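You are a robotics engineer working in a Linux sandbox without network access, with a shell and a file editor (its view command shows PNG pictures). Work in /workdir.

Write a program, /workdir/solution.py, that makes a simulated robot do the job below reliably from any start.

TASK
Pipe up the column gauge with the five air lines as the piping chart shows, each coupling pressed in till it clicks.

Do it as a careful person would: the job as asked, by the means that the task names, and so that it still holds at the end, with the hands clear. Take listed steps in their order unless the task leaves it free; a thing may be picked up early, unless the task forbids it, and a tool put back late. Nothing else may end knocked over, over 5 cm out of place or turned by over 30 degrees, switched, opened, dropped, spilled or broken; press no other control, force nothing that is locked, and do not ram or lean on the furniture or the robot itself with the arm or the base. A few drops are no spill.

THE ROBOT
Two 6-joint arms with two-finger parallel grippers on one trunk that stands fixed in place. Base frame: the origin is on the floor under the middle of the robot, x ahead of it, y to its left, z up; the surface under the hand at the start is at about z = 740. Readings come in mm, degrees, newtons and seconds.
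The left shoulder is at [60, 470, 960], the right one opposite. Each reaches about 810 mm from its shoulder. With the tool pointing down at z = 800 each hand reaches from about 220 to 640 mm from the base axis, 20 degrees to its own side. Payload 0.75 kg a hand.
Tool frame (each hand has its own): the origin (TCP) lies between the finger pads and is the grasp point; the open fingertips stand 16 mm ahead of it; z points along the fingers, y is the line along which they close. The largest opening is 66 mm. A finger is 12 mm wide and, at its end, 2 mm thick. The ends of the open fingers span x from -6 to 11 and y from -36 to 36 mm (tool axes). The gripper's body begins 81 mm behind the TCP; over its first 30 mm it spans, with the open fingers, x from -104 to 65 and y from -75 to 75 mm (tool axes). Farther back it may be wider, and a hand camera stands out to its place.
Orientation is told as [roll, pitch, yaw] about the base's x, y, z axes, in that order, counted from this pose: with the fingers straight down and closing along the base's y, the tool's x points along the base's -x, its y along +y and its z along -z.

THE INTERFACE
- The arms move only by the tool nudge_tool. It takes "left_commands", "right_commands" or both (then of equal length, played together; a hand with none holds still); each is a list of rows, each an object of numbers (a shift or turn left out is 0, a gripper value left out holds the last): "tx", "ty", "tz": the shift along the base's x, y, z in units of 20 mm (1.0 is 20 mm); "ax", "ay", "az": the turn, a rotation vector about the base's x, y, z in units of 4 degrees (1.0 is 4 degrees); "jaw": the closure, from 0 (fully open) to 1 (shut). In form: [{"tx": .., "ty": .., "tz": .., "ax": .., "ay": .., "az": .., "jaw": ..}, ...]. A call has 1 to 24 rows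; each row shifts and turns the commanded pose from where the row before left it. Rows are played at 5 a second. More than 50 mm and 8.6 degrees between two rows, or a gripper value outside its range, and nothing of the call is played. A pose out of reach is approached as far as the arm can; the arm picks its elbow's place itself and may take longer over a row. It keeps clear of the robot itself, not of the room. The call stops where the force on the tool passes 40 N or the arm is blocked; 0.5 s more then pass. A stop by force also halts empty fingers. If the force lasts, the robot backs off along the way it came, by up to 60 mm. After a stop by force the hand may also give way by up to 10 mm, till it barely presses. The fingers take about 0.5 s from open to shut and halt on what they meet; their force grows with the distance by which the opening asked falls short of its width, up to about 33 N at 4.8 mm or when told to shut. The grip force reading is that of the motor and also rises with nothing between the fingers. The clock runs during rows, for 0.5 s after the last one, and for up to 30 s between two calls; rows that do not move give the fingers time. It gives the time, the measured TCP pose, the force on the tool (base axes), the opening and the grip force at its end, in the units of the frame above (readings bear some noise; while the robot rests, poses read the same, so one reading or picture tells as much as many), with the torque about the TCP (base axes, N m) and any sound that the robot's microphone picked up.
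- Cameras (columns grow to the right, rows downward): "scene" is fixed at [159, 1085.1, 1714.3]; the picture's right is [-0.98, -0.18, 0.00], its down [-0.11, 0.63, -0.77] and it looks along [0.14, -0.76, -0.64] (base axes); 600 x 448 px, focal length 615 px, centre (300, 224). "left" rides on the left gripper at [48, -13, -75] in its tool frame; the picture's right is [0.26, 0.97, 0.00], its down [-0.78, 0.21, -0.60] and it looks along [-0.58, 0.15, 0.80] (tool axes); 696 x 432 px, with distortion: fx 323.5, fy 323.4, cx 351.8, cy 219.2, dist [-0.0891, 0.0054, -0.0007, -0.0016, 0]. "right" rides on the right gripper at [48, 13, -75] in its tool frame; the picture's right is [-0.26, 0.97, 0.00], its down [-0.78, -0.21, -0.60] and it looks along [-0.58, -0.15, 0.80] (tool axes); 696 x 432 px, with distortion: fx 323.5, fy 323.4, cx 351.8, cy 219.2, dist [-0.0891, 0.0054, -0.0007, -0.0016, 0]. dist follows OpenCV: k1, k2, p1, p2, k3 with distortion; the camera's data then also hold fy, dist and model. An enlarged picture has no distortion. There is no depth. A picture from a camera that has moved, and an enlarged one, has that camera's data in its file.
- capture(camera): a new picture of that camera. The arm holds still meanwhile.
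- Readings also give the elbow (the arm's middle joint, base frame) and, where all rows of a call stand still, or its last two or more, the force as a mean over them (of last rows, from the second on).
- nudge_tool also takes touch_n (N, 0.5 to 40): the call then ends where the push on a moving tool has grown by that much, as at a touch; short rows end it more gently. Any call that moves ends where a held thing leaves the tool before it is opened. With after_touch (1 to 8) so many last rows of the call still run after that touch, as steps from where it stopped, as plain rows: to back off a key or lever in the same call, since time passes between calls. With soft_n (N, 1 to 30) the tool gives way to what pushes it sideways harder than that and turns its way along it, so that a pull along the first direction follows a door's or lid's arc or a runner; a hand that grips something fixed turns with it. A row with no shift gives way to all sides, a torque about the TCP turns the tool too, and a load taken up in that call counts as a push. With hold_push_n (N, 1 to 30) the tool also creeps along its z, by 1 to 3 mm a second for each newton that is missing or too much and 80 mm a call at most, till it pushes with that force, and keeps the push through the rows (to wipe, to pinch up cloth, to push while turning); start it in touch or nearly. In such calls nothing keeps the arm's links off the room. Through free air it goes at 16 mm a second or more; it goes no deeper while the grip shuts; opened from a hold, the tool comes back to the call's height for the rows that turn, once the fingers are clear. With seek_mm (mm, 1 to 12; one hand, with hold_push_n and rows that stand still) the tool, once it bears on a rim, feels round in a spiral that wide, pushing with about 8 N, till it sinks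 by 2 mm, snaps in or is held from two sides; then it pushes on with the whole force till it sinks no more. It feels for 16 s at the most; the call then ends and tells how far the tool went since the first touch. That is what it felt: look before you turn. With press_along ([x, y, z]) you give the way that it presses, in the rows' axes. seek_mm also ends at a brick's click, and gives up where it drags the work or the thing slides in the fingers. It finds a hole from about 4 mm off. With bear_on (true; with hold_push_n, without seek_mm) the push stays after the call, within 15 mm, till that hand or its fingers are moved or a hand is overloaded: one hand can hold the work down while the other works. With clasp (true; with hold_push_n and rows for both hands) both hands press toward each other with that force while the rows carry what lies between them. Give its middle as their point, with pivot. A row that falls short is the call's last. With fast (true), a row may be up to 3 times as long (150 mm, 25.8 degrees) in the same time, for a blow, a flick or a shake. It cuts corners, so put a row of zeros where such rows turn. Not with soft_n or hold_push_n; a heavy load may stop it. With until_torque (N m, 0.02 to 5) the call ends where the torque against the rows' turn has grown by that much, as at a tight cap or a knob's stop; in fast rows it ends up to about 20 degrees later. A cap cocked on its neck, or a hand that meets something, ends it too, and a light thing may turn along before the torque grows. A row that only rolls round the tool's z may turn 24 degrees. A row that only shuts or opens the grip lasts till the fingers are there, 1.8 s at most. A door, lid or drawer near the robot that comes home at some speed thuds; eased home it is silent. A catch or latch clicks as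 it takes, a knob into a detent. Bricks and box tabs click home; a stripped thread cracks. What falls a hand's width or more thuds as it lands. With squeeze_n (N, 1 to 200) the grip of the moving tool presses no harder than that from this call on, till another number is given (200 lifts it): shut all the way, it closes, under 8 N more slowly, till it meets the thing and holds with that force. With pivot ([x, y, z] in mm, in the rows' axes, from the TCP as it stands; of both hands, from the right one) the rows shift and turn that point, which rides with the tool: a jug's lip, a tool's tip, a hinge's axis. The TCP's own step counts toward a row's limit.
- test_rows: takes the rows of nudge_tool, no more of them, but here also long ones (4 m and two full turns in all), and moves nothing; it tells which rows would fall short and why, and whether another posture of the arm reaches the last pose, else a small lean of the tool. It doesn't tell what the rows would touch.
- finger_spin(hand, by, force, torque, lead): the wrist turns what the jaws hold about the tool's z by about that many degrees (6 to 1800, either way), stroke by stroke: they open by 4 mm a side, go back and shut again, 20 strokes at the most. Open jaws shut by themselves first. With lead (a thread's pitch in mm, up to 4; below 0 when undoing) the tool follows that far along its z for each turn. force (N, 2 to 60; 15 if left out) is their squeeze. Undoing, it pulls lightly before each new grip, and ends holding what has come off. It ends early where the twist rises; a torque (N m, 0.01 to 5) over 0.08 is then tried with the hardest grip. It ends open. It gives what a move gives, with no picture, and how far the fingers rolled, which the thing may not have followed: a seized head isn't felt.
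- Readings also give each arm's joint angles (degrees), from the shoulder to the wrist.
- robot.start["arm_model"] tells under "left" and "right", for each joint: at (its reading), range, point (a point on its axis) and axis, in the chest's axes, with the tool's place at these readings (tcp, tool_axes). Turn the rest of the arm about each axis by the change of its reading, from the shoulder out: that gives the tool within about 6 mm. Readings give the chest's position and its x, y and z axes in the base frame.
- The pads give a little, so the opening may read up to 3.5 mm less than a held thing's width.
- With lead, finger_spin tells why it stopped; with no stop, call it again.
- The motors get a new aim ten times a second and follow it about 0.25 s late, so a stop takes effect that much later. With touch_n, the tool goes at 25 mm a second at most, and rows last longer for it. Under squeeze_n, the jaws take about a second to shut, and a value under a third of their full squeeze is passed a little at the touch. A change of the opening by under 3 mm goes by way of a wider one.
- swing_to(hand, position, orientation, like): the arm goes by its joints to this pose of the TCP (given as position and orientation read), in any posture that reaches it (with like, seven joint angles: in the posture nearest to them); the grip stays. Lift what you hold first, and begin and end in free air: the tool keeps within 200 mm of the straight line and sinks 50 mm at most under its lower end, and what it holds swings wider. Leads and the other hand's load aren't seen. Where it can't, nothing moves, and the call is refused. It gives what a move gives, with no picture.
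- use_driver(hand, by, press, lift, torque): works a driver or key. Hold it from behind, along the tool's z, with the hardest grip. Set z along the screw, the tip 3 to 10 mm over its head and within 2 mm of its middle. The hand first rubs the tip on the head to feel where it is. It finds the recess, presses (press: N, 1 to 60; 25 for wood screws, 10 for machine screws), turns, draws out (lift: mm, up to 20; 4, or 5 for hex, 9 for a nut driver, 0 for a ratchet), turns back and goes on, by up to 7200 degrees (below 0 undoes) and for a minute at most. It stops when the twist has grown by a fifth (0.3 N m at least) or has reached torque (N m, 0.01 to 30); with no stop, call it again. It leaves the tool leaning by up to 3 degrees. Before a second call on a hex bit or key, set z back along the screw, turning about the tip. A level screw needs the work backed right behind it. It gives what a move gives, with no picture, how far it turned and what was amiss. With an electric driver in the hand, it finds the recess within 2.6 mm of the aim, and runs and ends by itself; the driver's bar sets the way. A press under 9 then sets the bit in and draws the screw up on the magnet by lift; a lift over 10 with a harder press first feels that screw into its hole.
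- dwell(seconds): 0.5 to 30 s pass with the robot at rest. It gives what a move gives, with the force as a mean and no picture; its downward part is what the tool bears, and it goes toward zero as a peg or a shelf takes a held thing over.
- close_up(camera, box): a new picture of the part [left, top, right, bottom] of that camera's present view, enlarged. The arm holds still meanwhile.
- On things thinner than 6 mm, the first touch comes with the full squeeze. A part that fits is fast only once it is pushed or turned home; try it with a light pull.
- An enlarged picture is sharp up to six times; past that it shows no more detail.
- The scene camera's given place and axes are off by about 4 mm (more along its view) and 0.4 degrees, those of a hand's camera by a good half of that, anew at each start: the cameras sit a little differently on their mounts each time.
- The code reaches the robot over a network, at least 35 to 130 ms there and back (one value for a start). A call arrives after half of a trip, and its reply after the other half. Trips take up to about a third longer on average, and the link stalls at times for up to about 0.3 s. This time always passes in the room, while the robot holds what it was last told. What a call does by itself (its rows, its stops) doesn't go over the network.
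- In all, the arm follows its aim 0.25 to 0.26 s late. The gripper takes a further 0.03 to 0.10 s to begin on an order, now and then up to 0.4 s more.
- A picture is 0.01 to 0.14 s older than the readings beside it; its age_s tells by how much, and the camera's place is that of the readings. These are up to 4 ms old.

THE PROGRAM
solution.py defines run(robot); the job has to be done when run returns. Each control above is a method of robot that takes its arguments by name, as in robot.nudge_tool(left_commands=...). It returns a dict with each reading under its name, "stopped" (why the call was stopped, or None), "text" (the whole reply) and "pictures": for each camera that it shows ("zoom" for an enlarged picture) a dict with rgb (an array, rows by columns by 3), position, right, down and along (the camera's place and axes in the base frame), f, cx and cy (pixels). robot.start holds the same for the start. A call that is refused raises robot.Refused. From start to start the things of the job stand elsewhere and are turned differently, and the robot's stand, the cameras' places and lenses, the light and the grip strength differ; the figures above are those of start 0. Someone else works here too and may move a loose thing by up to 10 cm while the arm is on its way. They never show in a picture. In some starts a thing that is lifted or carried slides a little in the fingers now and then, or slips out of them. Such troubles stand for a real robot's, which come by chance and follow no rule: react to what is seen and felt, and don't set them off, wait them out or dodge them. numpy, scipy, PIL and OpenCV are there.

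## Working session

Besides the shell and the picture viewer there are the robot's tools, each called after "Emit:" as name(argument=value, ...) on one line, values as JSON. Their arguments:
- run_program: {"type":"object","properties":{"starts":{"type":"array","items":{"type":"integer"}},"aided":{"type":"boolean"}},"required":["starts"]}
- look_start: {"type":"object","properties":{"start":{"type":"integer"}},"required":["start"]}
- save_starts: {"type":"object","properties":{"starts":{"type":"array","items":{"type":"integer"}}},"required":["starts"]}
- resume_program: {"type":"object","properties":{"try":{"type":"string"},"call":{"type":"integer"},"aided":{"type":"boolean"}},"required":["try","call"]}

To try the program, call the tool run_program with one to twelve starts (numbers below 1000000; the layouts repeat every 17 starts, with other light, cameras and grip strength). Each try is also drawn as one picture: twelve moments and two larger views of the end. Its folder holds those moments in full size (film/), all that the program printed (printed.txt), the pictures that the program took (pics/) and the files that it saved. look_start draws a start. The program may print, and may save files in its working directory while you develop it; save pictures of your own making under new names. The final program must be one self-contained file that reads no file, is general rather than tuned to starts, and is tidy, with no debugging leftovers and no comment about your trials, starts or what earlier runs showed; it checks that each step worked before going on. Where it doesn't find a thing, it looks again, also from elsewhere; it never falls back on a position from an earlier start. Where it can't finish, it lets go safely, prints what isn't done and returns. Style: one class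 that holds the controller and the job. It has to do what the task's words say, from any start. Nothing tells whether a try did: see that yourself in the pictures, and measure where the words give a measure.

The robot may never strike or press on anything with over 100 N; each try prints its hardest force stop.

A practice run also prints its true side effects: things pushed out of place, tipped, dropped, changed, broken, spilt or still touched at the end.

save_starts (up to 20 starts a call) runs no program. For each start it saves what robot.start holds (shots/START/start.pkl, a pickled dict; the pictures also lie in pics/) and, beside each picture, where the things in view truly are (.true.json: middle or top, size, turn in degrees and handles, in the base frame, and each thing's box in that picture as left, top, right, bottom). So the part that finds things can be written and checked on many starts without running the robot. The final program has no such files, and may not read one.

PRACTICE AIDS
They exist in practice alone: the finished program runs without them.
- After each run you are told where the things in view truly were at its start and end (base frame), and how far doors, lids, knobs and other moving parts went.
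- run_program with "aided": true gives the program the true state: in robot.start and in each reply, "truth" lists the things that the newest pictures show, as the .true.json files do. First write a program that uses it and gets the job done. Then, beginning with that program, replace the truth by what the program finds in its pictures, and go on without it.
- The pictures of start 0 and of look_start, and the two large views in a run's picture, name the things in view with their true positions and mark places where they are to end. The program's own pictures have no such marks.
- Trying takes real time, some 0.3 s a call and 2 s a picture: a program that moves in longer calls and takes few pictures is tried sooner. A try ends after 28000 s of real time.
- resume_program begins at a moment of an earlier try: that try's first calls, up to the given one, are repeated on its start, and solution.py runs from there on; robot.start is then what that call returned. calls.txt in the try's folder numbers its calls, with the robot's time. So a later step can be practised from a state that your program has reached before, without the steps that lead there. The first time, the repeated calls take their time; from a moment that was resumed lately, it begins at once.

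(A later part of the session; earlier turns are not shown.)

```bash
cd /workdir; ls; wc -l src/*; cat build.sh; cat src/c_job.py
```

```text
__pycache__
base.py
build.sh
cal0.py
cal1.py
det.py
dev2.py
e1.py
ed.py
far.py
fc0.py
fc1.py
fc2.py
fit.py
fp.py
g1.py
g2.py
ins.py
ins2.py
k.py
k2.py
lab.py
last.sh
mont.py
nutset.py
nutshow.py
pics
q.py
q2.py
rep.py
runs
shots
show.sh
sock.py
solution.py
src
src_v1
src_v2
src_v3
src_v4
ss.py
st.py
start0
stat2.py
stat2v.py
stat3.py
t.py
t2.py
t3.py
tr.py
tube.py
v
vis0.py
x
  151 src/a_geometry.py
  493 src/b_vision.py
  980 src/c_job.py
   54 src/d_dev.py
 1678 total
#!/bin/bash
cd /workdir
if [ "$1" = final ]; then cat src/a_geometry.py src/b_vision.py src/c_job.py | grep -v '#D$' > solution.py
else cat src/a_geometry.py src/b_vision.py src/c_job.py src/d_dev.py $1 > solution.py; fi
python3 -m py_compile solution.py && wc -l solution.py


class GaugePiper:
    """Drives the two arms and does the job."""

    def __init__(self, robot):
        self.robot = robot
        self.reading = robot.start
        self.lens, self.mount = {}, {}
        for hand in SIDE:
            self.lens[hand] = make_view(robot.start["pictures"][hand])
            tcp, axes = self.pose(hand)
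            self.mount[hand] = (self.lens[hand].p - tcp) @ axes, axes.T @ self.lens[hand].R
        self.eye = {hand: self.mount[hand][0] for hand in SIDE}     # where each camera really sits on its hand
        self.row_origin, self.row_axes = None, np.eye(3)
        self.camera_error = {hand: np.zeros(6) for hand in SIDE}    # turn and shift, high over the table
        self.port_offsets = {hand: {} for hand in SIDE}             # port -> where the hand found it instead
        self.loose, self.courses, self.strands, self.crossings = {}, {}, {}, []
        self.seated = {}                                            # port -> colour
        self.moves = {colour: [] for colour in CHART}               # where it was laid since it was last plugged
        self.missed_grips, self.missed_ports = [], []
        self.unlatched = {}                                         # port -> the step that left its coupling so
        self.held = NOMINAL_HOLD
        self.clicked = False

    # ------------------------------------------------------------------------------------------ moving

    def call(self, name, **arguments):
        reply = getattr(self.robot, name)(**arguments)
        if "left_position" in reply:
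            self.reading = reply
        self.clicked |= any(word in str(reply.get("heard", "")) for word in ("snap", "click"))
        dbg_call(self, name, arguments, reply)  #D
        return reply

    def pose(self, hand):
        turned = Rotation.from_euler("xyz", self.reading[hand + "_orientation"], degrees=True).as_matrix()
        return np.array(self.reading[hand + "_position"], float), turned @ np.diag([-1.0, 1, -1])

    def opening(self, hand):
        return self.reading[hand + "_grip_width"]

    def holds(self, hand):
        return 9 < self.opening(hand) < 14.2

    def play(self, paths, step=40, opening=None, rest=0, **options):
        """Move hands through poses, counted from where they are measured to be. False if stopped."""
        rows = {}
        for hand, path in paths.items():
            rows[hand] = []
            for (p, R), (q, S) in zip([self.pose(hand)] + path, path):
                shift, swing = q - p, turn_of(S @ R.T)
                count = int(np.ceil(max(norm(shift) / step, norm(swing) / 8.4, 1)))
                rows[hand] += [row_of(shift / count, swing / count)] * count
        count = max(map(len, rows.values())) + rest
        jaw = {} if opening is None else {"jaw": 1 - opening / FULL_OPENING}
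        for first in range(0, count, 24):
            commands = {hand + "_commands": [{**row, **jaw} for row in (own + [{}] * (count - len(own)))[first:first + 24]]
                        for hand, own in rows.items()}
            if self.call("nudge_tool", **commands, **options)["stopped"]:
                return False
        return True

    def move(self, hand, tcp, axes=None, **options):
        return self.play({hand: [(tcp, self.pose(hand)[1] if axes is None else axes)]}, **options)

    def shift(self, hand, by, **options):
        return self.move(hand, self.pose(hand)[0] + by, **options)

    def set_fingers(self, hand, opening):
        self.call("nudge_tool", **{hand + "_commands": [{"jaw": 1 - opening / FULL_OPENING}]})

    def felt(self, hand, *rows):
        """The mean force on the tool once it has come to rest after these rows."""
        reply = self.call("nudge_tool", **{hand + "_commands": [*rows, {}, {}, {}]})
        return np.array(reply.get(hand + "_mean force", reply[hand + "_contact_force"]), float)

    def bear(self, hand, point, force, wanted):
        """Change the force on a point of the tool toward a wanted one, by flexing the soft joints."""
        tcp, axes = self.pose(hand)
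        base, elbow, wrist = shoulder(hand), np.array(self.reading[hand + "_elbow"]), tcp - HAND_LENGTH * axes[:, 2]
        across = unit(np.cross(UP, wrist - base))
        joints = np.array([UP, across, across, unit(wrist - elbow), unit(np.cross(wrist - elbow, axes[:, 2])), axes[:, 2]])
        pivots = np.array([base, base, elbow, wrist, wrist, wrist])
        flex = np.cross(joints, tcp + axes @ point - pivots) @ (force - wanted) * 0.8e-3 / JOINT_STIFFNESS
        shift, swing = flex @ np.cross(joints, tcp - pivots), np.degrees(flex @ joints)
        share = 8 / max(norm(shift), 8)
        return self.felt(hand, row_of(share * shift, share * swing))

    def come_down(self, hand, tcp, axes, heights, within=0.8, **options):
        """Lower the tool over a point in stages; each stage makes up for what the soft joints left."""
        for height in heights:
            if not self.move(hand, tcp + height * UP, axes, step=12, **options):
                return False
        for _ in range(4):
            miss = tcp + heights[-1] * UP - self.pose(hand)[0]
            if norm(miss[:2]) < within and abs(miss[2]) < 3:
                break
            if not self.move(hand, self.pose(hand)[0] + miss * [1, 1, 0.5], axes, **options):
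                break
        dbg("   down miss", tcp + heights[-1] * UP - self.pose(hand)[0], _)  #D
        return norm((tcp - self.pose(hand)[0])[:2]) < 4

    def route(self, hand, tcp, yaw, lean, tether=None):
        """The shortest way to a pose that suits the wrist; the hand turns upright if it has to."""
        start, axes = self.pose(hand)
        yaw0, lean0 = yaw_and_lean(axes)
        hubs = []
        for share in (0, 0.5, 1):
            out = (start + share * (tcp - start) - shoulder(hand)) * [1, 1, 0]
            hub = shoulder(hand) + unit(out) * np.clip(norm(out), 290, 500)
            hub[2] = max(start[2] + share * (tcp[2] - start[2]), CARRY_Z)
            if self.row_origin is not None:
                hub -= self.row_axes[:, 0] * max(self.from_row(hub)[0] + 110, 0)
            hubs.append(hub)
        best = (np.inf, None)
        for swing in (wrap(yaw - yaw0), wrap(yaw - yaw0) - np.copysign(360, wrap(yaw - yaw0))):
            ways = [[]] + [[(*hub, yaw0, 0), (*hub, yaw0 + swing, 0)] for hub in hubs]
            ways += [[(*hubs[0], yaw0, 0), (*hubs[2], yaw0 + swing, 0)]]
            for way in ways:
                corners = np.array([(*start, yaw0, lean0), *way, (*tcp, yaw0 + swing, lean)])
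                steps = np.concatenate([np.linspace(a, b, 2 + int(max(norm(b[:3] - a[:3]) / 35, norm(b[3:] - a[3:]) / 8)))[1:]
                                        for a, b in zip(corners, corners[1:])])
                path = [(s[:3], tool_axes(*s[3:])) for s in steps]
                best = min(best, (self.route_cost(hand, path, tether), path), key=lambda pair: pair[0])
        if best[0] > 100: dbg("   route cost", best[0], len(best[1]))  #D
        return best[1]

    def route_cost(self, hand, path, tether):
        cost, before = len(path), None
        for tcp, axes in path:
            now = posture(hand, tcp, axes)
            if now is None:
                cost += 200
                continue
            if before and max(abs(now.roll - before.roll), abs(now.spin - before.spin)) > 50:
                cost += 1000
            cost += 0.5 * max(18 - now.bend, 0) + 300 * self.collides(tcp, axes)
            if tether:
                cost += max(norm(tcp - tether[0]) - tether[1], 0)
            before = now
        return cost

    def travel(self, hand, tcp, yaw, lean, tether=None, **options):
        done = self.play({hand: self.route(hand, tcp, yaw, lean, tether)}, rest=1, **options)
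        p, R = self.pose(hand)
        if not done or norm(p - tcp) > 30 or self.reading[hand + "_joint angles"][5] < 0: dbg("   travel", done, p - tcp, turn_of(R @ tool_axes(yaw, lean).T), self.reading[hand + "_joint angles"])  #D
        return done and norm(p - tcp) < 45 and norm(turn_of(R @ tool_axes(yaw, lean).T)) < 10

    def rise(self, hand, z=CARRY_Z, **options):
        tcp = self.pose(hand)[0]
        return tcp[2] > z - 10 or self.shift(hand, (z - tcp[2]) * UP, **{"step": 20, **options})

    def park(self, hand):
        self.travel(hand, np.array([300, 430 * SIDE[hand], 1080]), 180, 0)

    # ------------------------------------------------------------------------------------------ looking

    def calibrate(self, hand):
        """Learn from the outline of the open fingers where the hand's camera really sits."""
        for _ in range(2):
            self.set_fingers(hand, FULL_OPENING)
            view = make_view(self.call("capture", camera=hand)["pictures"][hand])
            fit = best_fit(view, finger_outline, along_sight(view, *self.pose(hand), range(-9, 10, 3)), 8, FINGER_LEEWAY)
            dbg("EYE", hand, "%.2f" % fit.share, self.eye[hand] - (view.p - fit.p) @ fit.R)  #D
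            if fit.share > 0.75:
                self.eye[hand] = (view.p - fit.p) @ fit.R
                return
            self.shift(hand, [-40, 60 * SIDE[hand], 0], rest=2)

    def picture(self, hand, box, error=np.zeros(6)):
        """An enlarged picture, with the tool's pose and the fingers as they stand in it."""
        view = make_view(self.call("close_up", camera=hand, box=[float(b) for b in box])["pictures"]["zoom"])
        offset, mounted = self.mount[hand]
        view.tcp = view.p - view.R @ mounted.T @ offset + error[3:]
        view.R = turn(error[:3]) @ view.R
        view.axes = view.R @ mounted.T
        view.p = view.tcp + view.axes @ self.eye[hand]
        view.fingers = [view.tcp + finger_points(self.opening(hand), side) @ view.axes.T for side in (1, -1)]
        return view

    def picture_of(self, hand, points):
        lens, (tcp, axes) = self.lens[hand], self.pose(hand)
        lens.p, lens.R = tcp + axes @ self.eye[hand], axes @ self.mount[hand][1]
        pixels, size = project(lens, points), np.array(lens.rgb.shape[1::-1])
        half = size / 2 * np.clip(1.12 * np.max(np.ptp(pixels, axis=0) / size), 1 / 6, 0.98)
        middle = np.clip((pixels.min(0) + pixels.max(0)) / 2, half, size - half)
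        return self.picture(hand, np.r_[middle - half, middle + half])

    def look_down(self, x, y, apart=270):
        """Pictures of a strip across the table, from both hands, in the part of the view clear of the fingers."""
        paths = {}
        for hand, side in SIDE.items():
            eye = np.array([np.clip(x - 170, 215, 390), y + side * apart, TABLE_Z + 430])
            tilt = 22.5 + bearing([eye[2] - TABLE_Z, x - eye[0]])
            offset, mounted = self.mount[hand]
            axes = turn(-self.camera_error[hand][:3]) @ turn([0, -tilt, 0]) @ np.array([[0, 1, 0], [1, 0, 0], [0, 0, -1]]) @ mounted.T
            tcp = eye - axes @ offset
            paths[hand] = self.route(hand, tcp, *yaw_and_lean(axes))[:-1] + [(tcp, axes)]
        self.play(paths, opening=0, rest=3)
        height, width = self.lens["left"].rgb.shape[:2]
        return [(hand, self.picture(hand, [left * width, 0, (left + 0.475) * width, 0.475 * height], self.camera_error[hand]))
                for hand in SIDE for left in (0.07, 0.455)]

    def find_ports(self):
        """Place the row of ports and, with it, learn how each hand's camera is off."""
        sightings = {hand: [] for hand in SIDE}
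        for attempt, (x, y, apart) in enumerate(((520, 0, 230), (620, 0, 230), (570, 0, 330), (440, 0, 230), (700, 0, 180))):
            for hand, view in self.look_down(x, y, apart):
                sightings[hand] += [(view, nut) for nut in find_nuts(top_view(view, NUT_Z))]
            matched = {hand: [(*seen[k], port) for k, port in match_row([nut for _, nut in seen])] for hand, seen in sightings.items()}
            if min(len({port for _, _, port in found}) for found in matched.values()) < (6 if attempt < 2 else 4):
                continue

            def misses(x):
                errors = x[3:].reshape(2, 6)
                terms = [x[2:3] / 2, (errors / [3.5, 3.5, 3.5, 6, 6, 6]).ravel()]
                for error, found in zip(errors, matched.values()):
                    for view, nut, port in found:
                        eye = view.tcp + error[3:] + turn(error[:3]) @ (view.p - view.tcp)
                        ray = turn(error[:3]) @ (nut - view.p)
                        spot = eye + ray * (NUT_Z - eye[2]) / ray[2]
                        terms.append((spot - PORTS[port] * level(x[2] + 90))[:2] / 2 - x[:2] / 2)
                return np.concatenate(terms)

            first = np.median([nut[:2] - [0, PORTS[port]] for found in matched.values() for _, nut, port in found], 0)
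            fit = least_squares(misses, np.r_[first, np.zeros(13)], loss="soft_l1")
            dbg("ROW", fit.x, [len(f) for f in matched.values()], np.median(np.abs(fit.fun[13:])), np.abs(fit.fun[:13]).max())  #D
            if np.median(np.abs(fit.fun[13:])) < 2 and np.abs(fit.fun[:13]).max() < 3.5:
                self.row_origin, self.row_axes = np.r_[fit.x[:2], NUT_Z], turn([0, 0, fit.x[2]])
                self.camera_error = dict(zip(SIDE, fit.x[3:].reshape(2, 6)))
                return True
        return False

    def free_ports(self, colour):
        return [port for port in CHART[colour] if port not in self.seated]

    def survey(self, again=0):
        """Find the loose couplings and the hoses; each time it is done again, from somewhat elsewhere."""
        nudge = 35 * np.array([np.sin(2.4 * again), 2 * np.sin(1.3 * again)])
        tops = [top_view(view, LYING_Z) for ahead in (-85, -225)
                for _, view in self.look_down(*(self.row_origin[:2] + [ahead, 30] + nudge))]
        self.read_table(tops)

    def read_table(self, tops):
        untouched = [colour for colour in CHART if len(self.free_ports(colour)) == 2]
        whole = join_tops(tops, self.row_origin[:2] + [-320, -600], (290, 1240), untouched)
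        found = []
        for top in tops:
            for colour in filter(self.free_ports, CHART):
                for end in find_couplings(top, colour):
                    end.score *= 1 - 0.3 * ramp(norm((end.p - top.eye)[:2]), 250, 500)
< truncated lines 318-749 >
        return self.travel(hand, over, plan.yaw, GRIP_LEAN - 90, tether, step=30)

    def sightings(self, hand, port, plan, span):
        """Look for a port's nut from three sides in turn, near where this hand found the nearest other port."""
        known = self.port_offsets[hand]
        place = self.port(port) + (known[min(known, key=lambda other: abs(PORTS[other] - PORTS[port]))] if known else 0)
        frame = np.array([level(plan.yaw), level(plan.yaw + 90), UP]).T
        for stand in ((18 + span, 16, 24), (18 + span, -16, 24), (span, 0, 30)):
            if not self.move(hand, *self.aim(hand, place + frame @ stand, np.eye(3)), step=25, rest=2):
                return
            seen = self.locate_port(hand, SimpleNamespace(p=place, leaning=np.eye(3), doubt=span), span)
            if seen:
                dbg("   port off", seen.p - self.port(port), seen.p - place)  #D
                yield seen

    def sight_port(self, hand, port, plan):
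        return next(self.sightings(hand, port, plan, 15), None)

    def align(self, hand):
        """Learn how far off the hand is in the posture for pressing, at a port that can't be taken for another."""
        offsets, self.held = self.port_offsets[hand], NOMINAL_HOLD
        for port in LONE_PORTS[hand]:
            plan = self.plan_plug(hand, port)
            if offsets or port in self.seated or not (plan and self.line_up(hand, port, plan)):
                continue
            dbg("   ALIGN", hand, port)  #D
            for seen in self.sightings(hand, port, plan, 35):
                offsets[port] = seen.p - self.port(port)
                again = self.sight_port(hand, port, plan)
                if again:
                    offsets[port] = again.p - self.port(port)
                    break
                offsets.clear()
            self.line_up(hand, port, plan)

    def plug(self, step):
        """Carry the held coupling to its port, coming from the front, and press it in. True if it stays there."""
        hand, port = step.hand, step.port
        sweeps, presses, tried = 0, 0, any(miss[0] == port for miss in self.missed_ports)
        for _ in range(3):
            if not (self.line_up(hand, port, step.plan, self.tether(step.end.colour)) and self.holds(hand)):
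                return False
            seen = self.measure_held(hand) and self.sight_port(hand, port, step.plan)
            if seen:
                break
            self.missed_ports.append((port, hand, step.plan.yaw))
            self.rise(hand, TABLE_Z + 115)
            step.plan = self.plan_plug(hand, port)
        while seen and presses < 4:
            if not (self.come_down(hand, *self.aim(hand, seen.p, seen.leaning), (18, 11), within=2.5) and self.holds(hand)):
                return False
            seen = (self.locate_port(hand, seen, 5) or seen.covered and sweeps < 3 and seen
                    or self.sight_port(hand, port, step.plan))
            if not seen or seen.covered and sweeps >= 3 and not tried:
                return False
            if seen.covered and sweeps < 3 or presses > sweeps + 1:
                self.sweep(hand, seen, (-1)**sweeps * SIDE[hand])
                sweeps += 1
            elif self.press_in(step, seen):
                self.port_offsets[hand][port] = seen.p - self.port(port)
                return True
            elif not (self.holds(hand) and self.measure_held(hand)):
                return False
            else:
                presses += 1
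        return False

    def sweep(self, hand, seen, side):
        """Draw the nose past the nut, toward the front and then across, to push off a hose that lies on it."""
        for stroke in ([(17, 18), (-38, 18)], [(-19, 22), (-19, -23)]):
            start, stop = seen.p + (np.array(stroke) * [1, side]) @ self.row_axes[:, :2].T
            self.come_down(hand, *self.aim(hand, start, seen.leaning), (18, 6, -3), within=2, touch_n=12)
            self.move(hand, *self.aim(hand, stop - 3 * UP, seen.leaning), step=8)
            self.shift(hand, 22 * UP, step=10)
        dbg("   swept", side)  #D

    def press_in(self, step, seen):
        """Press the coupling in by the grip and then, if it hasn't clicked, by its collar. True if it is in."""
        hand = step.hand
        mouth, axes = self.aim(hand, seen.p, seen.leaning)
        self.clicked = False
        entered = self.insert(hand, mouth, axes)
        if self.clicked:
            return True
        if not entered or self.holds(hand) and not self.in_socket(hand, seen):
            self.move(hand, mouth + 15 * UP, step=6)
            dbg("   pulled", self.pose(hand)[0] - mouth, self.reading[hand + "_contact_force"])  #D
            if not entered or self.holds(hand) and self.pose(hand)[0][2] > mouth[2]:
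                return False
        collar = mouth + (axes @ (self.nose() - FINGER_CORNER)) @ seen.leaning + (2 * HALF_LENGTH - 9) * UP
        step.stand = SimpleNamespace(collar=collar, axes=axes, leaning=seen.leaning, onward=-level(step.plan.yaw))
        return self.finish(step)

    def finish(self, step):
        """Push home a coupling that stands in its socket; if it won't click, draw it out. True if it stays there."""
        hand, stand = step.hand, step.stand
        for overlap, hardest in ((3, 24), (6, 30), (4, 30)):
            self.locate_collar(hand, stand)
            self.push_home(hand, stand.collar + overlap * stand.onward, stand.axes, hardest)
            if self.clicked:
                return True
        if self.draw_out(hand, stand) or not self.locate_collar(hand, stand):
            return False
        self.unlatched[step.port] = step
        return True

    def insert(self, hand, mouth, axes):
        """Lower the nose into the socket, feeling round for it if need be, and press. False if it didn't enter."""
        def sunk():
            return mouth[2] - self.pose(hand)[0][2]

        self.come_down(hand, mouth, axes, (7, 4))
        force = idle = self.felt(hand)
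        for _ in range(12):
            if self.clicked or sunk() > 5.5 or force[2] > idle[2] + 7:
                break
            if force[2] < idle[2] + 2.5:
                aside = (mouth - self.pose(hand)[0]) * [1, 1, 0] * (sunk() < 0)
                force = self.felt(hand, row_of(aside - 2 * UP, 0 * UP))
            else:
                force = self.bear(hand, self.nose(), force, np.r_[idle[:2], force[2] + 2])
            dbg("      in", self.pose(hand)[0] - mouth, force - idle)  #D
        if -2.3 < sunk() < 4.5 and not self.clicked:
            self.call("nudge_tool", **{hand + "_commands": [{}] * 3}, press_along=[0, 0, -1], hold_push_n=9, seek_mm=4)
            force = self.felt(hand)
            dbg("   seek", self.clicked, self.pose(hand)[0] - mouth, force)  #D
        entered = sunk() > 4.5 and norm((mouth - self.pose(hand)[0])[:2]) < 6.5
        self.press(hand, self.nose(), force, idle, GRIP_PUSH if entered else 0, 16 - sunk())
        return entered

    def press(self, hand, point, force, idle, hardest, deepest):
        """Press down ever harder, with no force sideways, till it clicks; then ease off."""
        start = self.pose(hand)[0]
        for _ in range(16):
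            went = self.pose(hand)[0] - start
            if self.clicked or force[2] > hardest or -went[2] > deepest or norm(went[:2]) > 5:
                break
            force = self.bear(hand, point, force, np.r_[idle[:2] / 2, force[2] + 4])
            dbg("      pr", self.pose(hand)[0] - start, force)  #D
        dbg("   press", self.clicked, _, self.pose(hand)[0] - start, force)  #D
        for _ in range(3):
            if norm(force - idle) > 5:
                force = self.bear(hand, point, force, idle)

    def in_socket(self, hand, seen):
        """Whether the held coupling stands upright in the socket, deep enough to stay when it is let go."""
        self.measure_held(hand)
        tcp, axes = self.pose(hand)
        tip, tilt = tcp + axes @ self.nose() - seen.p, np.degrees(norm((axes @ self.held[1][:, 2] @ seen.leaning)[:2]))
        dbg("   socket", tip, tilt)  #D
        return norm(tip[:2]) < 7 and tip[2] < -5 and tilt < 12

    def locate_collar(self, hand, stand):
        """Look from over it at a coupling that stands in a socket, and note where its collar is. False if not seen."""
        self.set_fingers(hand, WIDE_OPENING)
        self.come_down(hand, stand.collar, stand.axes, (12, 7), within=3)
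        tcp, axes = self.pose(hand)
        middle = tcp + axes @ FINGER_CORNER + stand.leaning @ (stand.collar - tcp - HALF_LENGTH * UP)
        view = self.picture_of(hand, middle + np.r_[13 * STAR + 16 * UP, 13 * STAR - 12 * UP])
        upright = stand.leaning @ np.diag([1, -1, -1])
        fit = fit_coupling(view, along_sight(view, middle, upright, (-8, -4, 0, 4, 8)), 9)
        corner = view.tcp + view.axes @ FINGER_CORNER
        collar = view.tcp + (fit.p - HALF_LENGTH * fit.R[:, 2] - corner) @ stand.leaning
        dbg("   collar %.2f" % fit.share, collar - stand.collar, turn_of(upright.T @ fit.R))  #D
        if fit.share > 0.5:
            stand.collar = collar
        return fit.share > 0.4

    def push_home(self, hand, collar, axes, hardest):
        """Push on the back of the collar, with a finger on each side of the hose; this can't slide as a grip does."""
        self.come_down(hand, collar, axes, (7,))
        self.set_fingers(hand, HOSE_OPENING)
        self.come_down(hand, collar, axes, (3,))
        force = idle = self.felt(hand)
        for _ in range(8):
            miss = collar - self.pose(hand)[0]
            if self.clicked or force[2] > idle[2] + 5 or miss[2] > 6:
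                break
            force = self.felt(hand, row_of(miss * [0.5, 0.5, 0] - 2.5 * UP, 0 * UP))
        dbg("   top", self.pose(hand)[0] - collar, force)  #D
        self.press(hand, FINGER_CORNER, force, idle, hardest, 10)

    def draw_out(self, hand, stand):
        """Take hold of a coupling that stands in its socket and lift it out. True if it is free in the fingers."""
        self.locate_collar(hand, stand)
        tcp = stand.collar + 3 * stand.onward - 22 * UP
        self.come_down(hand, tcp, stand.axes, (14, 6, 0), within=1.5)
        self.set_fingers(hand, 0)
        dbg("   again", self.opening(hand))  #D
        for _ in range(2):
            if self.holds(hand):
                self.move(hand, tcp + 24 * UP, step=6)
        dbg("   drawn", self.pose(hand)[0] - tcp, self.reading[hand + "_contact_force"], self.opening(hand))  #D
        if self.holds(hand) and self.pose(hand)[0][2] > tcp[2] + 16:
            return True
        self.move(hand, tcp + 2 * UP, step=6, touch_n=10)
        return False

    def let_go(self, hand):
        """Open the fingers and draw them back along their length, out from under any hose."""
        self.set_fingers(hand, 30)
        axes = self.pose(hand)[1]
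        self.shift(hand, -45 * axes[:, 2], step=15)
        self.shift(hand, -45 * axes[:, 2], step=25)
        self.rise(hand)

    def put_back(self, hand, end, grip):
        """Lay a coupling that couldn't be plugged on the table again."""
        self.rise(hand, TABLE_Z + 115)
        ahead = self.from_row(self.pose(hand)[0])[0]
        self.shift(hand, -self.row_axes[:, 0] * max(ahead + 100, 0), step=25)
        if self.holds(hand):
            plugs = {(other, port): self.plan_plug(other, port) for other in SIDE for port in CHART[end.colour]}
            spot = self.plan_lay_down(hand, end, grip, plugs)[1] or variant(end, held=end.p)
            self.lay_down(hand, spot, grip, self.tether(end.colour))

    def conclude(self, step, plugged):
        if plugged:
            self.seated[step.port], self.moves[step.end.colour] = step.end.colour, []
            if len(self.free_ports(step.end.colour)) == 1: dbg_scene(self, self.port(step.port) + [-80, 0, 50], 260)  #D
        else:
            dbg("  PLUG FAILED", self.opening(step.hand))  #D
            dbg_scene(self, self.port(step.port))  #D
            self.missed_ports.append((step.port, step.hand, step.plan.yaw))
            if self.holds(step.hand):
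                self.put_back(step.hand, step.end, step.grip)

    def carry_out(self, step):
        hand, end, tether = step.hand, step.end, self.tether(step.end.colour)
        self.park(OTHER[hand])
        if step.port and not self.port_offsets[hand]:
            self.align(hand)
        if not (self.pick_hose if end.tail else self.pick)(hand, end, step.grip):
            dbg("  PICK FAILED")  #D
            self.missed_grips.append((end.colour, end.p, hand))
        elif step.port is None:
            self.moves[end.colour].append(step.spot.p)
            self.lay_down(hand, step.spot, step.grip, tether and (tether[0], tether[1] - end.tail))
        else:
            if step.drag:
                self.travel(hand, step.drag.p, step.drag.yaw, 0, step=25)
            self.conclude(step, self.holds(hand) and self.plug(step))
        self.let_go(hand)

    def latch(self, port):
        """Go back to a coupling that stuck in its socket; what was caught under it may be gone by now."""
        step = self.unlatched.pop(port)
        hand, self.clicked = step.hand, False
        del self.seated[port]
        dbg("STEP", hand, "latch", port)  #D
        self.park(OTHER[hand])
        self.set_fingers(hand, LOOK_OPENING)
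        self.line_up(hand, port, step.plan)
        self.move(hand, step.stand.collar + 12 * UP, step.stand.axes, step=15)
        self.conclude(step, self.finish(step) or self.holds(hand) and self.plug(step))
        self.let_go(hand)

    # ------------------------------------------------------------------------------------------ the job

    def progress(self):
        return len(self.seated) - len(self.unlatched)

    def pipe_up(self):
        fruitless = 0
        while self.progress() < len(PORTS) and fruitless < 10:
            before = self.progress()
            self.survey(fruitless)
            step = self.choose()
            if step:
                self.carry_out(step)
            elif self.unlatched:
                self.latch(next(iter(self.unlatched)))
            fruitless = 0 if self.progress() > before else fruitless + 1

    def run(self):
        try:
            for hand in SIDE:
                self.calibrate(hand)
            if self.find_ports():
                self.pipe_up()
            else:
                print("The row of ports was not found.")
        except self.robot.Refused as refusal:
            print(f"The robot refused a call: {refusal}")
            for hand in filter(self.holds, SIDE):
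                self.let_go(hand)
        for hand in SIDE:
            self.park(hand)
        for port in self.unlatched:
            print(f"Not done: the coupling in port {port} has not clicked.")
        for colour in filter(self.free_ports, CHART):
            print(f"Not done: the {colour} line is not in port {' or '.join(self.free_ports(colour))}.")


def run(robot):
    GaugePiper(robot).run()
```

```bash
cd /workdir; sed -n 316,540p src/c_job.py
```

```text
            low, high = posture(hand, tcp, axes), posture(hand, tcp + 90 * UP, axes)
            if (low and high and low.twist < 166 and abs(low.spin - high.spin) < 50
                    and not self.collides(tcp - 0.9 * tilt * self.row_axes[:, 0], axes)):
                grip.cost = abs(wrap(2 * skew)) / 2 + tilt + 0.4 * max(low.reach - 560, 0) + max(15 - min(low.bend, high.bend), 0)
                return grip
        return None

    def plan_plug(self, hand, port):
        """The tool's yaw for pressing a coupling into this port and how far ahead the hand lines up, or None."""
        best = None
        for azimuth in range(-60, 61, 5):
            yaw = bearing(self.row_axes[:, 0]) + 180 + azimuth
            axes = tool_axes(yaw, GRIP_LEAN - 90)
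            tcp = self.port(port) + 28 * UP - 10 * level(yaw + 180)
            there = posture(hand, tcp, axes)
            for ahead in (130, 100, 70):
                before = posture(hand, tcp + 50 * UP - ahead * self.row_axes[:, 0], axes)
                if there and before and before.reach > 230 and abs(there.spin - before.spin) < 60 and not self.collides(tcp, axes):
                    cost = (0.15 * abs(azimuth) + 0.6 * max(38 - there.bend, 0) + 0.5 * max(20 - before.bend, 0)
                            + 0.3 * max(there.reach - 550, 0) + 0.5 * max(abs(there.spin) - 155, 0) + 0.1 * (130 - ahead)
                            + 12 * sum(miss[:2] == (port, hand) and abs(wrap(miss[2] - yaw)) < 15 for miss in self.missed_ports))
                    if best is None or cost < best.cost:
                        best = SimpleNamespace(yaw=yaw, ahead=ahead, cost=cost)
                    break
        return best

    def readiness(self, centre, yaw, ports, plugs):
        """The cost of taking a coupling from such a place straight to one of these ports; inf if no hand can."""
        costs = [np.inf]
        for hand in SIDE:
            ways = [plugs[hand, port].cost for port in ports if plugs[hand, port]]
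            grip = ways and self.plan_grip(hand, centre, yaw)
            if grip:
                costs.append(grip.cost + min(ways))
        return min(costs)

    def spots(self):
        """Places on the table, well away from its edges and from the blocks."""
        return [self.row_origin + self.row_axes @ [x, y, LYING_Z - NUT_Z]
                for x in range(TABLE_FRONT + 45, -100, 35) for y in range(-490, 531, 40)]

    def prospect(self, colour, place, port, far_port, plugs):
        """How well the far end will lie once the first is in its port: the hose turns it and pushes it outward."""
        out = (place - self.port(port)) * [1, 1, 0]
        pushed = self.port(port) + unit(out) * (LINE_LENGTH[colour] - ARCH)
        brink = norm(out) < LINE_LENGTH[colour] - 150 and self.from_row(pushed)[0] < TABLE_FRONT + 25
        cramped = ramp(self.from_row(place)[0], BLOCK_FRONT - 60, BLOCK_FRONT - 30)
        return min(self.readiness(place, bearing(out), [far_port], plugs), 40) + 80 * brink + 40 * cramped

    def plan_drag(self, hand, far, port, far_port, plugs):
        """Where the first end has to be carried on its way, so that the far end comes to lie well: (cost, place)."""
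        length = LINE_LENGTH[far.colour]
        best = (np.inf, None)
        if norm((far.p - self.port(port))[:2]) < length - 60:
            best = (0.6 * self.prospect(far.colour, far.p, port, far_port, plugs), None)
        span = np.sqrt(length**2 - (CARRY_Z - LYING_Z)**2)
        for spot in self.spots():
            pull = norm(far.p - spot) - span
            lands, yaw = spot + span * unit(far.p - spot), bearing(far.p - spot)
            if pull < 20 or norm((lands - self.port(port))[:2]) > length - 90 or self.from_row(lands)[0] > -85:
                continue
            way = spot + (CARRY_Z - LYING_Z) * UP
            if 8 + pull / 25 < best[0] and posture(hand, way, tool_axes(yaw + 180, 0)):
                cost = (8 + pull / 25 + 0.6 * self.prospect(far.colour, lands, port, far_port, plugs)
                        + 4 * min(clutter(self.strands, far.colour, lands, 30), 4)
                        + 0.03 * max(self.from_row(way)[0] + 170, 0))
                best = min(best, (cost, SimpleNamespace(p=way, yaw=yaw + 180)), key=lambda pair: pair[0])
        return best

    def anchor(self, end):
        """Where the rest of a line is seated or lies, and how far from there this end is best laid down."""
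        length, tether = LINE_LENGTH[end.colour], self.tether(end.colour)
        others = [other.p for other in self.loose[end.colour] if other is not end]
        if tether or others:
            return (tether[0], tether[1] - ARCH) if tether else (others[0], length - 30)
        tip = np.r_[self.courses.get(end.colour, [end.p[:2]])[-1], LYING_Z]
        return tip, min(norm(end.p - tip) + 40, length)

    def plan_lay_down(self, hand, end, grip, plugs):
        """A clear place to which this hand can move a coupling and from which it can be plugged: (cost, place)."""
        free, tether = self.free_ports(end.colour), self.tether(end.colour)
        source, stretch = self.anchor(end)
        margin = 150 if len(self.loose[end.colour]) < len(free) == 2 else min(1.5 * end.tail, 130)
        best = (np.inf, None)
        for spot in self.spots():
            if norm(spot - end.p) < 45 + end.tail or tether and norm(spot - source) > tether[1] - 30:
                continue
            cost = (norm(spot - end.p) / 40 + 0.05 * max(min(norm(spot - self.port(port)) for port in free) - 200, 0)
                    + 15 * sum(norm(spot - tried) < 50 for tried in self.moves[end.colour])
                    + 0.3 * max(TABLE_FRONT + margin - self.from_row(spot)[0], 0))
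            natural = bearing(spot - source)
            cost += 0.15 * max(stretch - norm(spot - source), 0) + 0.3 * max(abs(wrap(natural - end.yaw)) - 90, 0)
            for twist in (0, 30, -30, 60, -60):
                held = spot - end.tail * level(natural + twist)
                ahead = self.from_row(held)[0]
                if cost + abs(twist) / 10 > best[0] or not TABLE_FRONT + 30 < ahead < BLOCK_FRONT - 40:
                    continue
                there = self.plan_grip(hand, held, natural + twist, grip.lean, [grip.skew])
                if there:
                    ready = [min(self.readiness(spot, natural + twist / 3 + swing, free, plugs), 70) for swing in (-18, 18)]
                    total = (cost + abs(twist) / 10 + there.cost + np.mean(ready)
                             + 8 * min(clutter(self.strands, end.colour, spot, 35), 6))
                    place = SimpleNamespace(p=spot, held=held, yaw=natural + twist)
                    best = min(best, (total, place), key=lambda pair: pair[0])
                    break
        return best

    def tether(self, colour):
        """The seated end of a line and how far from it the other end may be carried, or None."""
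        for port in CHART[colour]:
            if port in self.seated:
                return self.port(port) + 30 * UP, LINE_LENGTH[colour] - 50
        return None

    def trouble(self, hand, end):
        """How badly a coupling lies: among other lines, poorly seen, or missed before."""
        misses = self.misses_at(end)
        crowding = 80 if end.clearance < 5 else 40 * ramp(end.clearance, 13, 8)
        return crowding + 20 * len(misses) + 15 * misses.count(hand) + 120 * max(0.55 - end.score, 0)

    def depth(self, colour):
        """Lines are taken from the top of the heap, so that none drags another along."""
        return (45 if len(self.free_ports(colour)) == 2 else 80) * min(sum(lower == colour for _, lower in self.crossings), 2)

    def hindrance(self, colour, port, far):
        """How much the hose would be in the way afterwards: slack on the table, or a loop across free ports."""
        if len(self.free_ports(colour)) == 1:
            right, left = sorted(PORTS[name] for name in CHART[colour])
            return 18 * sum(right < PORTS[name] < left for name in PORTS if name not in self.seated)
        slack = LINE_LENGTH[colour] - norm((far.p - self.port(port))[:2]) if far else 0
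        return 10 + 0.25 * max(slack - 130, 0) + 0.03 * max(-PORTS[port], 0)

    def plugging_steps(self, hand, end, plugs):
        grip, free = self.plan_grip(hand, end.p, end.yaw), self.free_ports(end.colour)
        far = next((other for other in self.loose[end.colour] if other is not end), None)
        for port in free:
            if not grip or not plugs[hand, port]:
                continue
            cost, drag = 0, None
            if len(free) == 2:
                far_port = free[1 - free.index(port)]
                cost, drag = self.plan_drag(hand, far, port, far_port, plugs) if far else (60, None)
                cost += 25 * bool(far and (end.p - far.p) @ (self.port(port) - self.port(far_port)) < 0)
            cost += self.trouble(hand, end) + grip.cost + 0.5 * plugs[hand, port].cost
            cost += 15 * sum(miss[0] == port for miss in self.missed_ports)
            rank = self.depth(end.colour) + self.hindrance(end.colour, port, far)
            yield SimpleNamespace(cost=cost, rank=rank, hand=hand, end=end, grip=grip, port=port, plan=plugs[hand, port], drag=drag)

    def moving_steps(self, hand, end, plugs):
        """A coupling may be moved with any grip; among other lines or after a miss an upright one is surest."""
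        upright = self.misses_at(end) or end.clearance < 11 or end.tail
        leans = (0, 18, GRIP_LEAN, -15) if upright else (GRIP_LEAN, 18, 0, -15)
        free = self.free_ports(end.colour)
        lone = len(self.loose[end.colour]) < len(free) == 2
        needless = not end.tail and self.readiness(end.p, end.yaw, free, plugs) + self.trouble(hand, end) < 20
        for about in (0, 180):
            for tilt, lean in product((0, GRIP_TILT), leans):
                grip = self.plan_grip(hand, end.p, end.yaw, lean, about + np.array([0, 10, -10]), tilt)
                cost, spot = self.plan_lay_down(hand, end, grip, plugs) if grip else (np.inf, None)
                if spot:
                    cost = 45 + 0.7 * self.trouble(hand, end) + grip.cost + 0.5 * cost + about / 20 + 60 * (lone or needless)
                    rank = 0.5 * self.depth(end.colour) + 15 * len(self.moves[end.colour])
                    yield SimpleNamespace(cost=cost, rank=rank, hand=hand, end=end, grip=grip, port=None, spot=spot)
                    break

    def hose_grips(self, colour):
        """Places on a hose by which its far end can be fetched; each stands in for a coupling with that tail."""
        course = self.courses.get(colour, np.zeros((0, 2)))
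        start = ARCH - 20 if self.tether(colour) else 17
        for k in range(len(course) - 25, 10, -25):
            along = start + np.linalg.norm(np.diff(course[:k:5], axis=0), axis=1).sum()
            p, yaw = np.r_[course[k], LYING_Z], bearing(course[k + 10] - course[k - 10])
            tail = max(LINE_LENGTH[colour] - along, 40)
            if TABLE_FRONT + 20 < self.from_row(p)[0] < BLOCK_FRONT - 30 and along > 2.4 * start and tail < 260:
                yield SimpleNamespace(colour=colour, p=p, yaw=yaw, tail=tail, score=0.5 - tail / 800,
                                      clearance=clearance(self.strands, colour, p, yaw) - 4)

    def choose(self):
        """The next step: plug a coupling that lies well, else move one to a better place, if need be by its hose."""
        plugs = {(hand, port): self.plan_plug(hand, port) for hand in SIDE for port in PORTS}

        def steps_of(kind, ends):
            return [step for end in ends for hand in SIDE for step in kind(hand, end, plugs) if step.cost < np.inf]

        steps = steps_of(self.plugging_steps, self.ends())
        if not any(step.cost + self.depth(step.end.colour) < 45 for step in steps):
            steps += steps_of(self.moving_steps, self.ends())
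            for colour in CHART:
                usable = {id(step.end) for step in steps if step.end.colour == colour and len(self.misses_at(step.end)) < 3}
                if len(usable) < min(len(self.free_ports(colour)), 1):
                    steps += steps_of(self.moving_steps, self.hose_grips(colour))
        dbg_steps(self, steps)  #D
        return min(steps, key=lambda step: step.cost + step.rank, default=None)

    # ------------------------------------------------------------------------------------------ handling

    def locate_lying(self, hand, end):
        """Find a coupling anew, from over the place where it was seen; None if it is gone."""
        view = self.picture_of(hand, end.p + 67 * STAR[[0, 1, 3, 4]])
        top = top_view(view, end.p[2])
        found = [other for other in find_couplings(top, end.colour) if norm(other.p - end.p) < 65]
        if not found:
            dbg_top(self, top, found, save=True)  #D
            return None
        best = max(found, key=lambda other: other.score - 0.003 * norm(other.p - end.p))
        dbg("   lying %.2f" % best.score, best.p - end.p)  #D
        return best if fit_lying(view, best, range(-14, 15, 7), 3) or best.score > 0.5 else None

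    def approach(self, hand, end, grip):
        tcp, axes = grip_pose(end.p, end.yaw, grip)
        over = np.r_[tcp[:2] - 1.8 * grip.tilt * self.row_axes[:2, 0], CARRY_Z - 20]
        if grip.tilt:
            return self.travel(hand, over - [60, 0, 0], end.yaw + grip.skew, grip.lean, opening=FULL_OPENING) and self.move(hand, over, axes, rest=1)
        return self.travel(hand, over, end.yaw + grip.skew, grip.lean, opening=FULL_OPENING)

    def hover(self, hand, end, grip):
        """Bring the open fingers close over a lying coupling. Gives the tool's pose for gripping it, or None."""
        for _ in range(3):
            if not self.approach(hand, end, grip):
                return None
            planned, end = end, self.locate_lying(hand, end)
            if end and norm((end.p - planned.p)[:2]) < 35 and abs(wrap(end.yaw - planned.yaw)) < 20:
                break
            if not (end and self.plan_grip(hand, end.p, end.yaw, grip.lean, [grip.skew], grip.tilt)):
                return None
```

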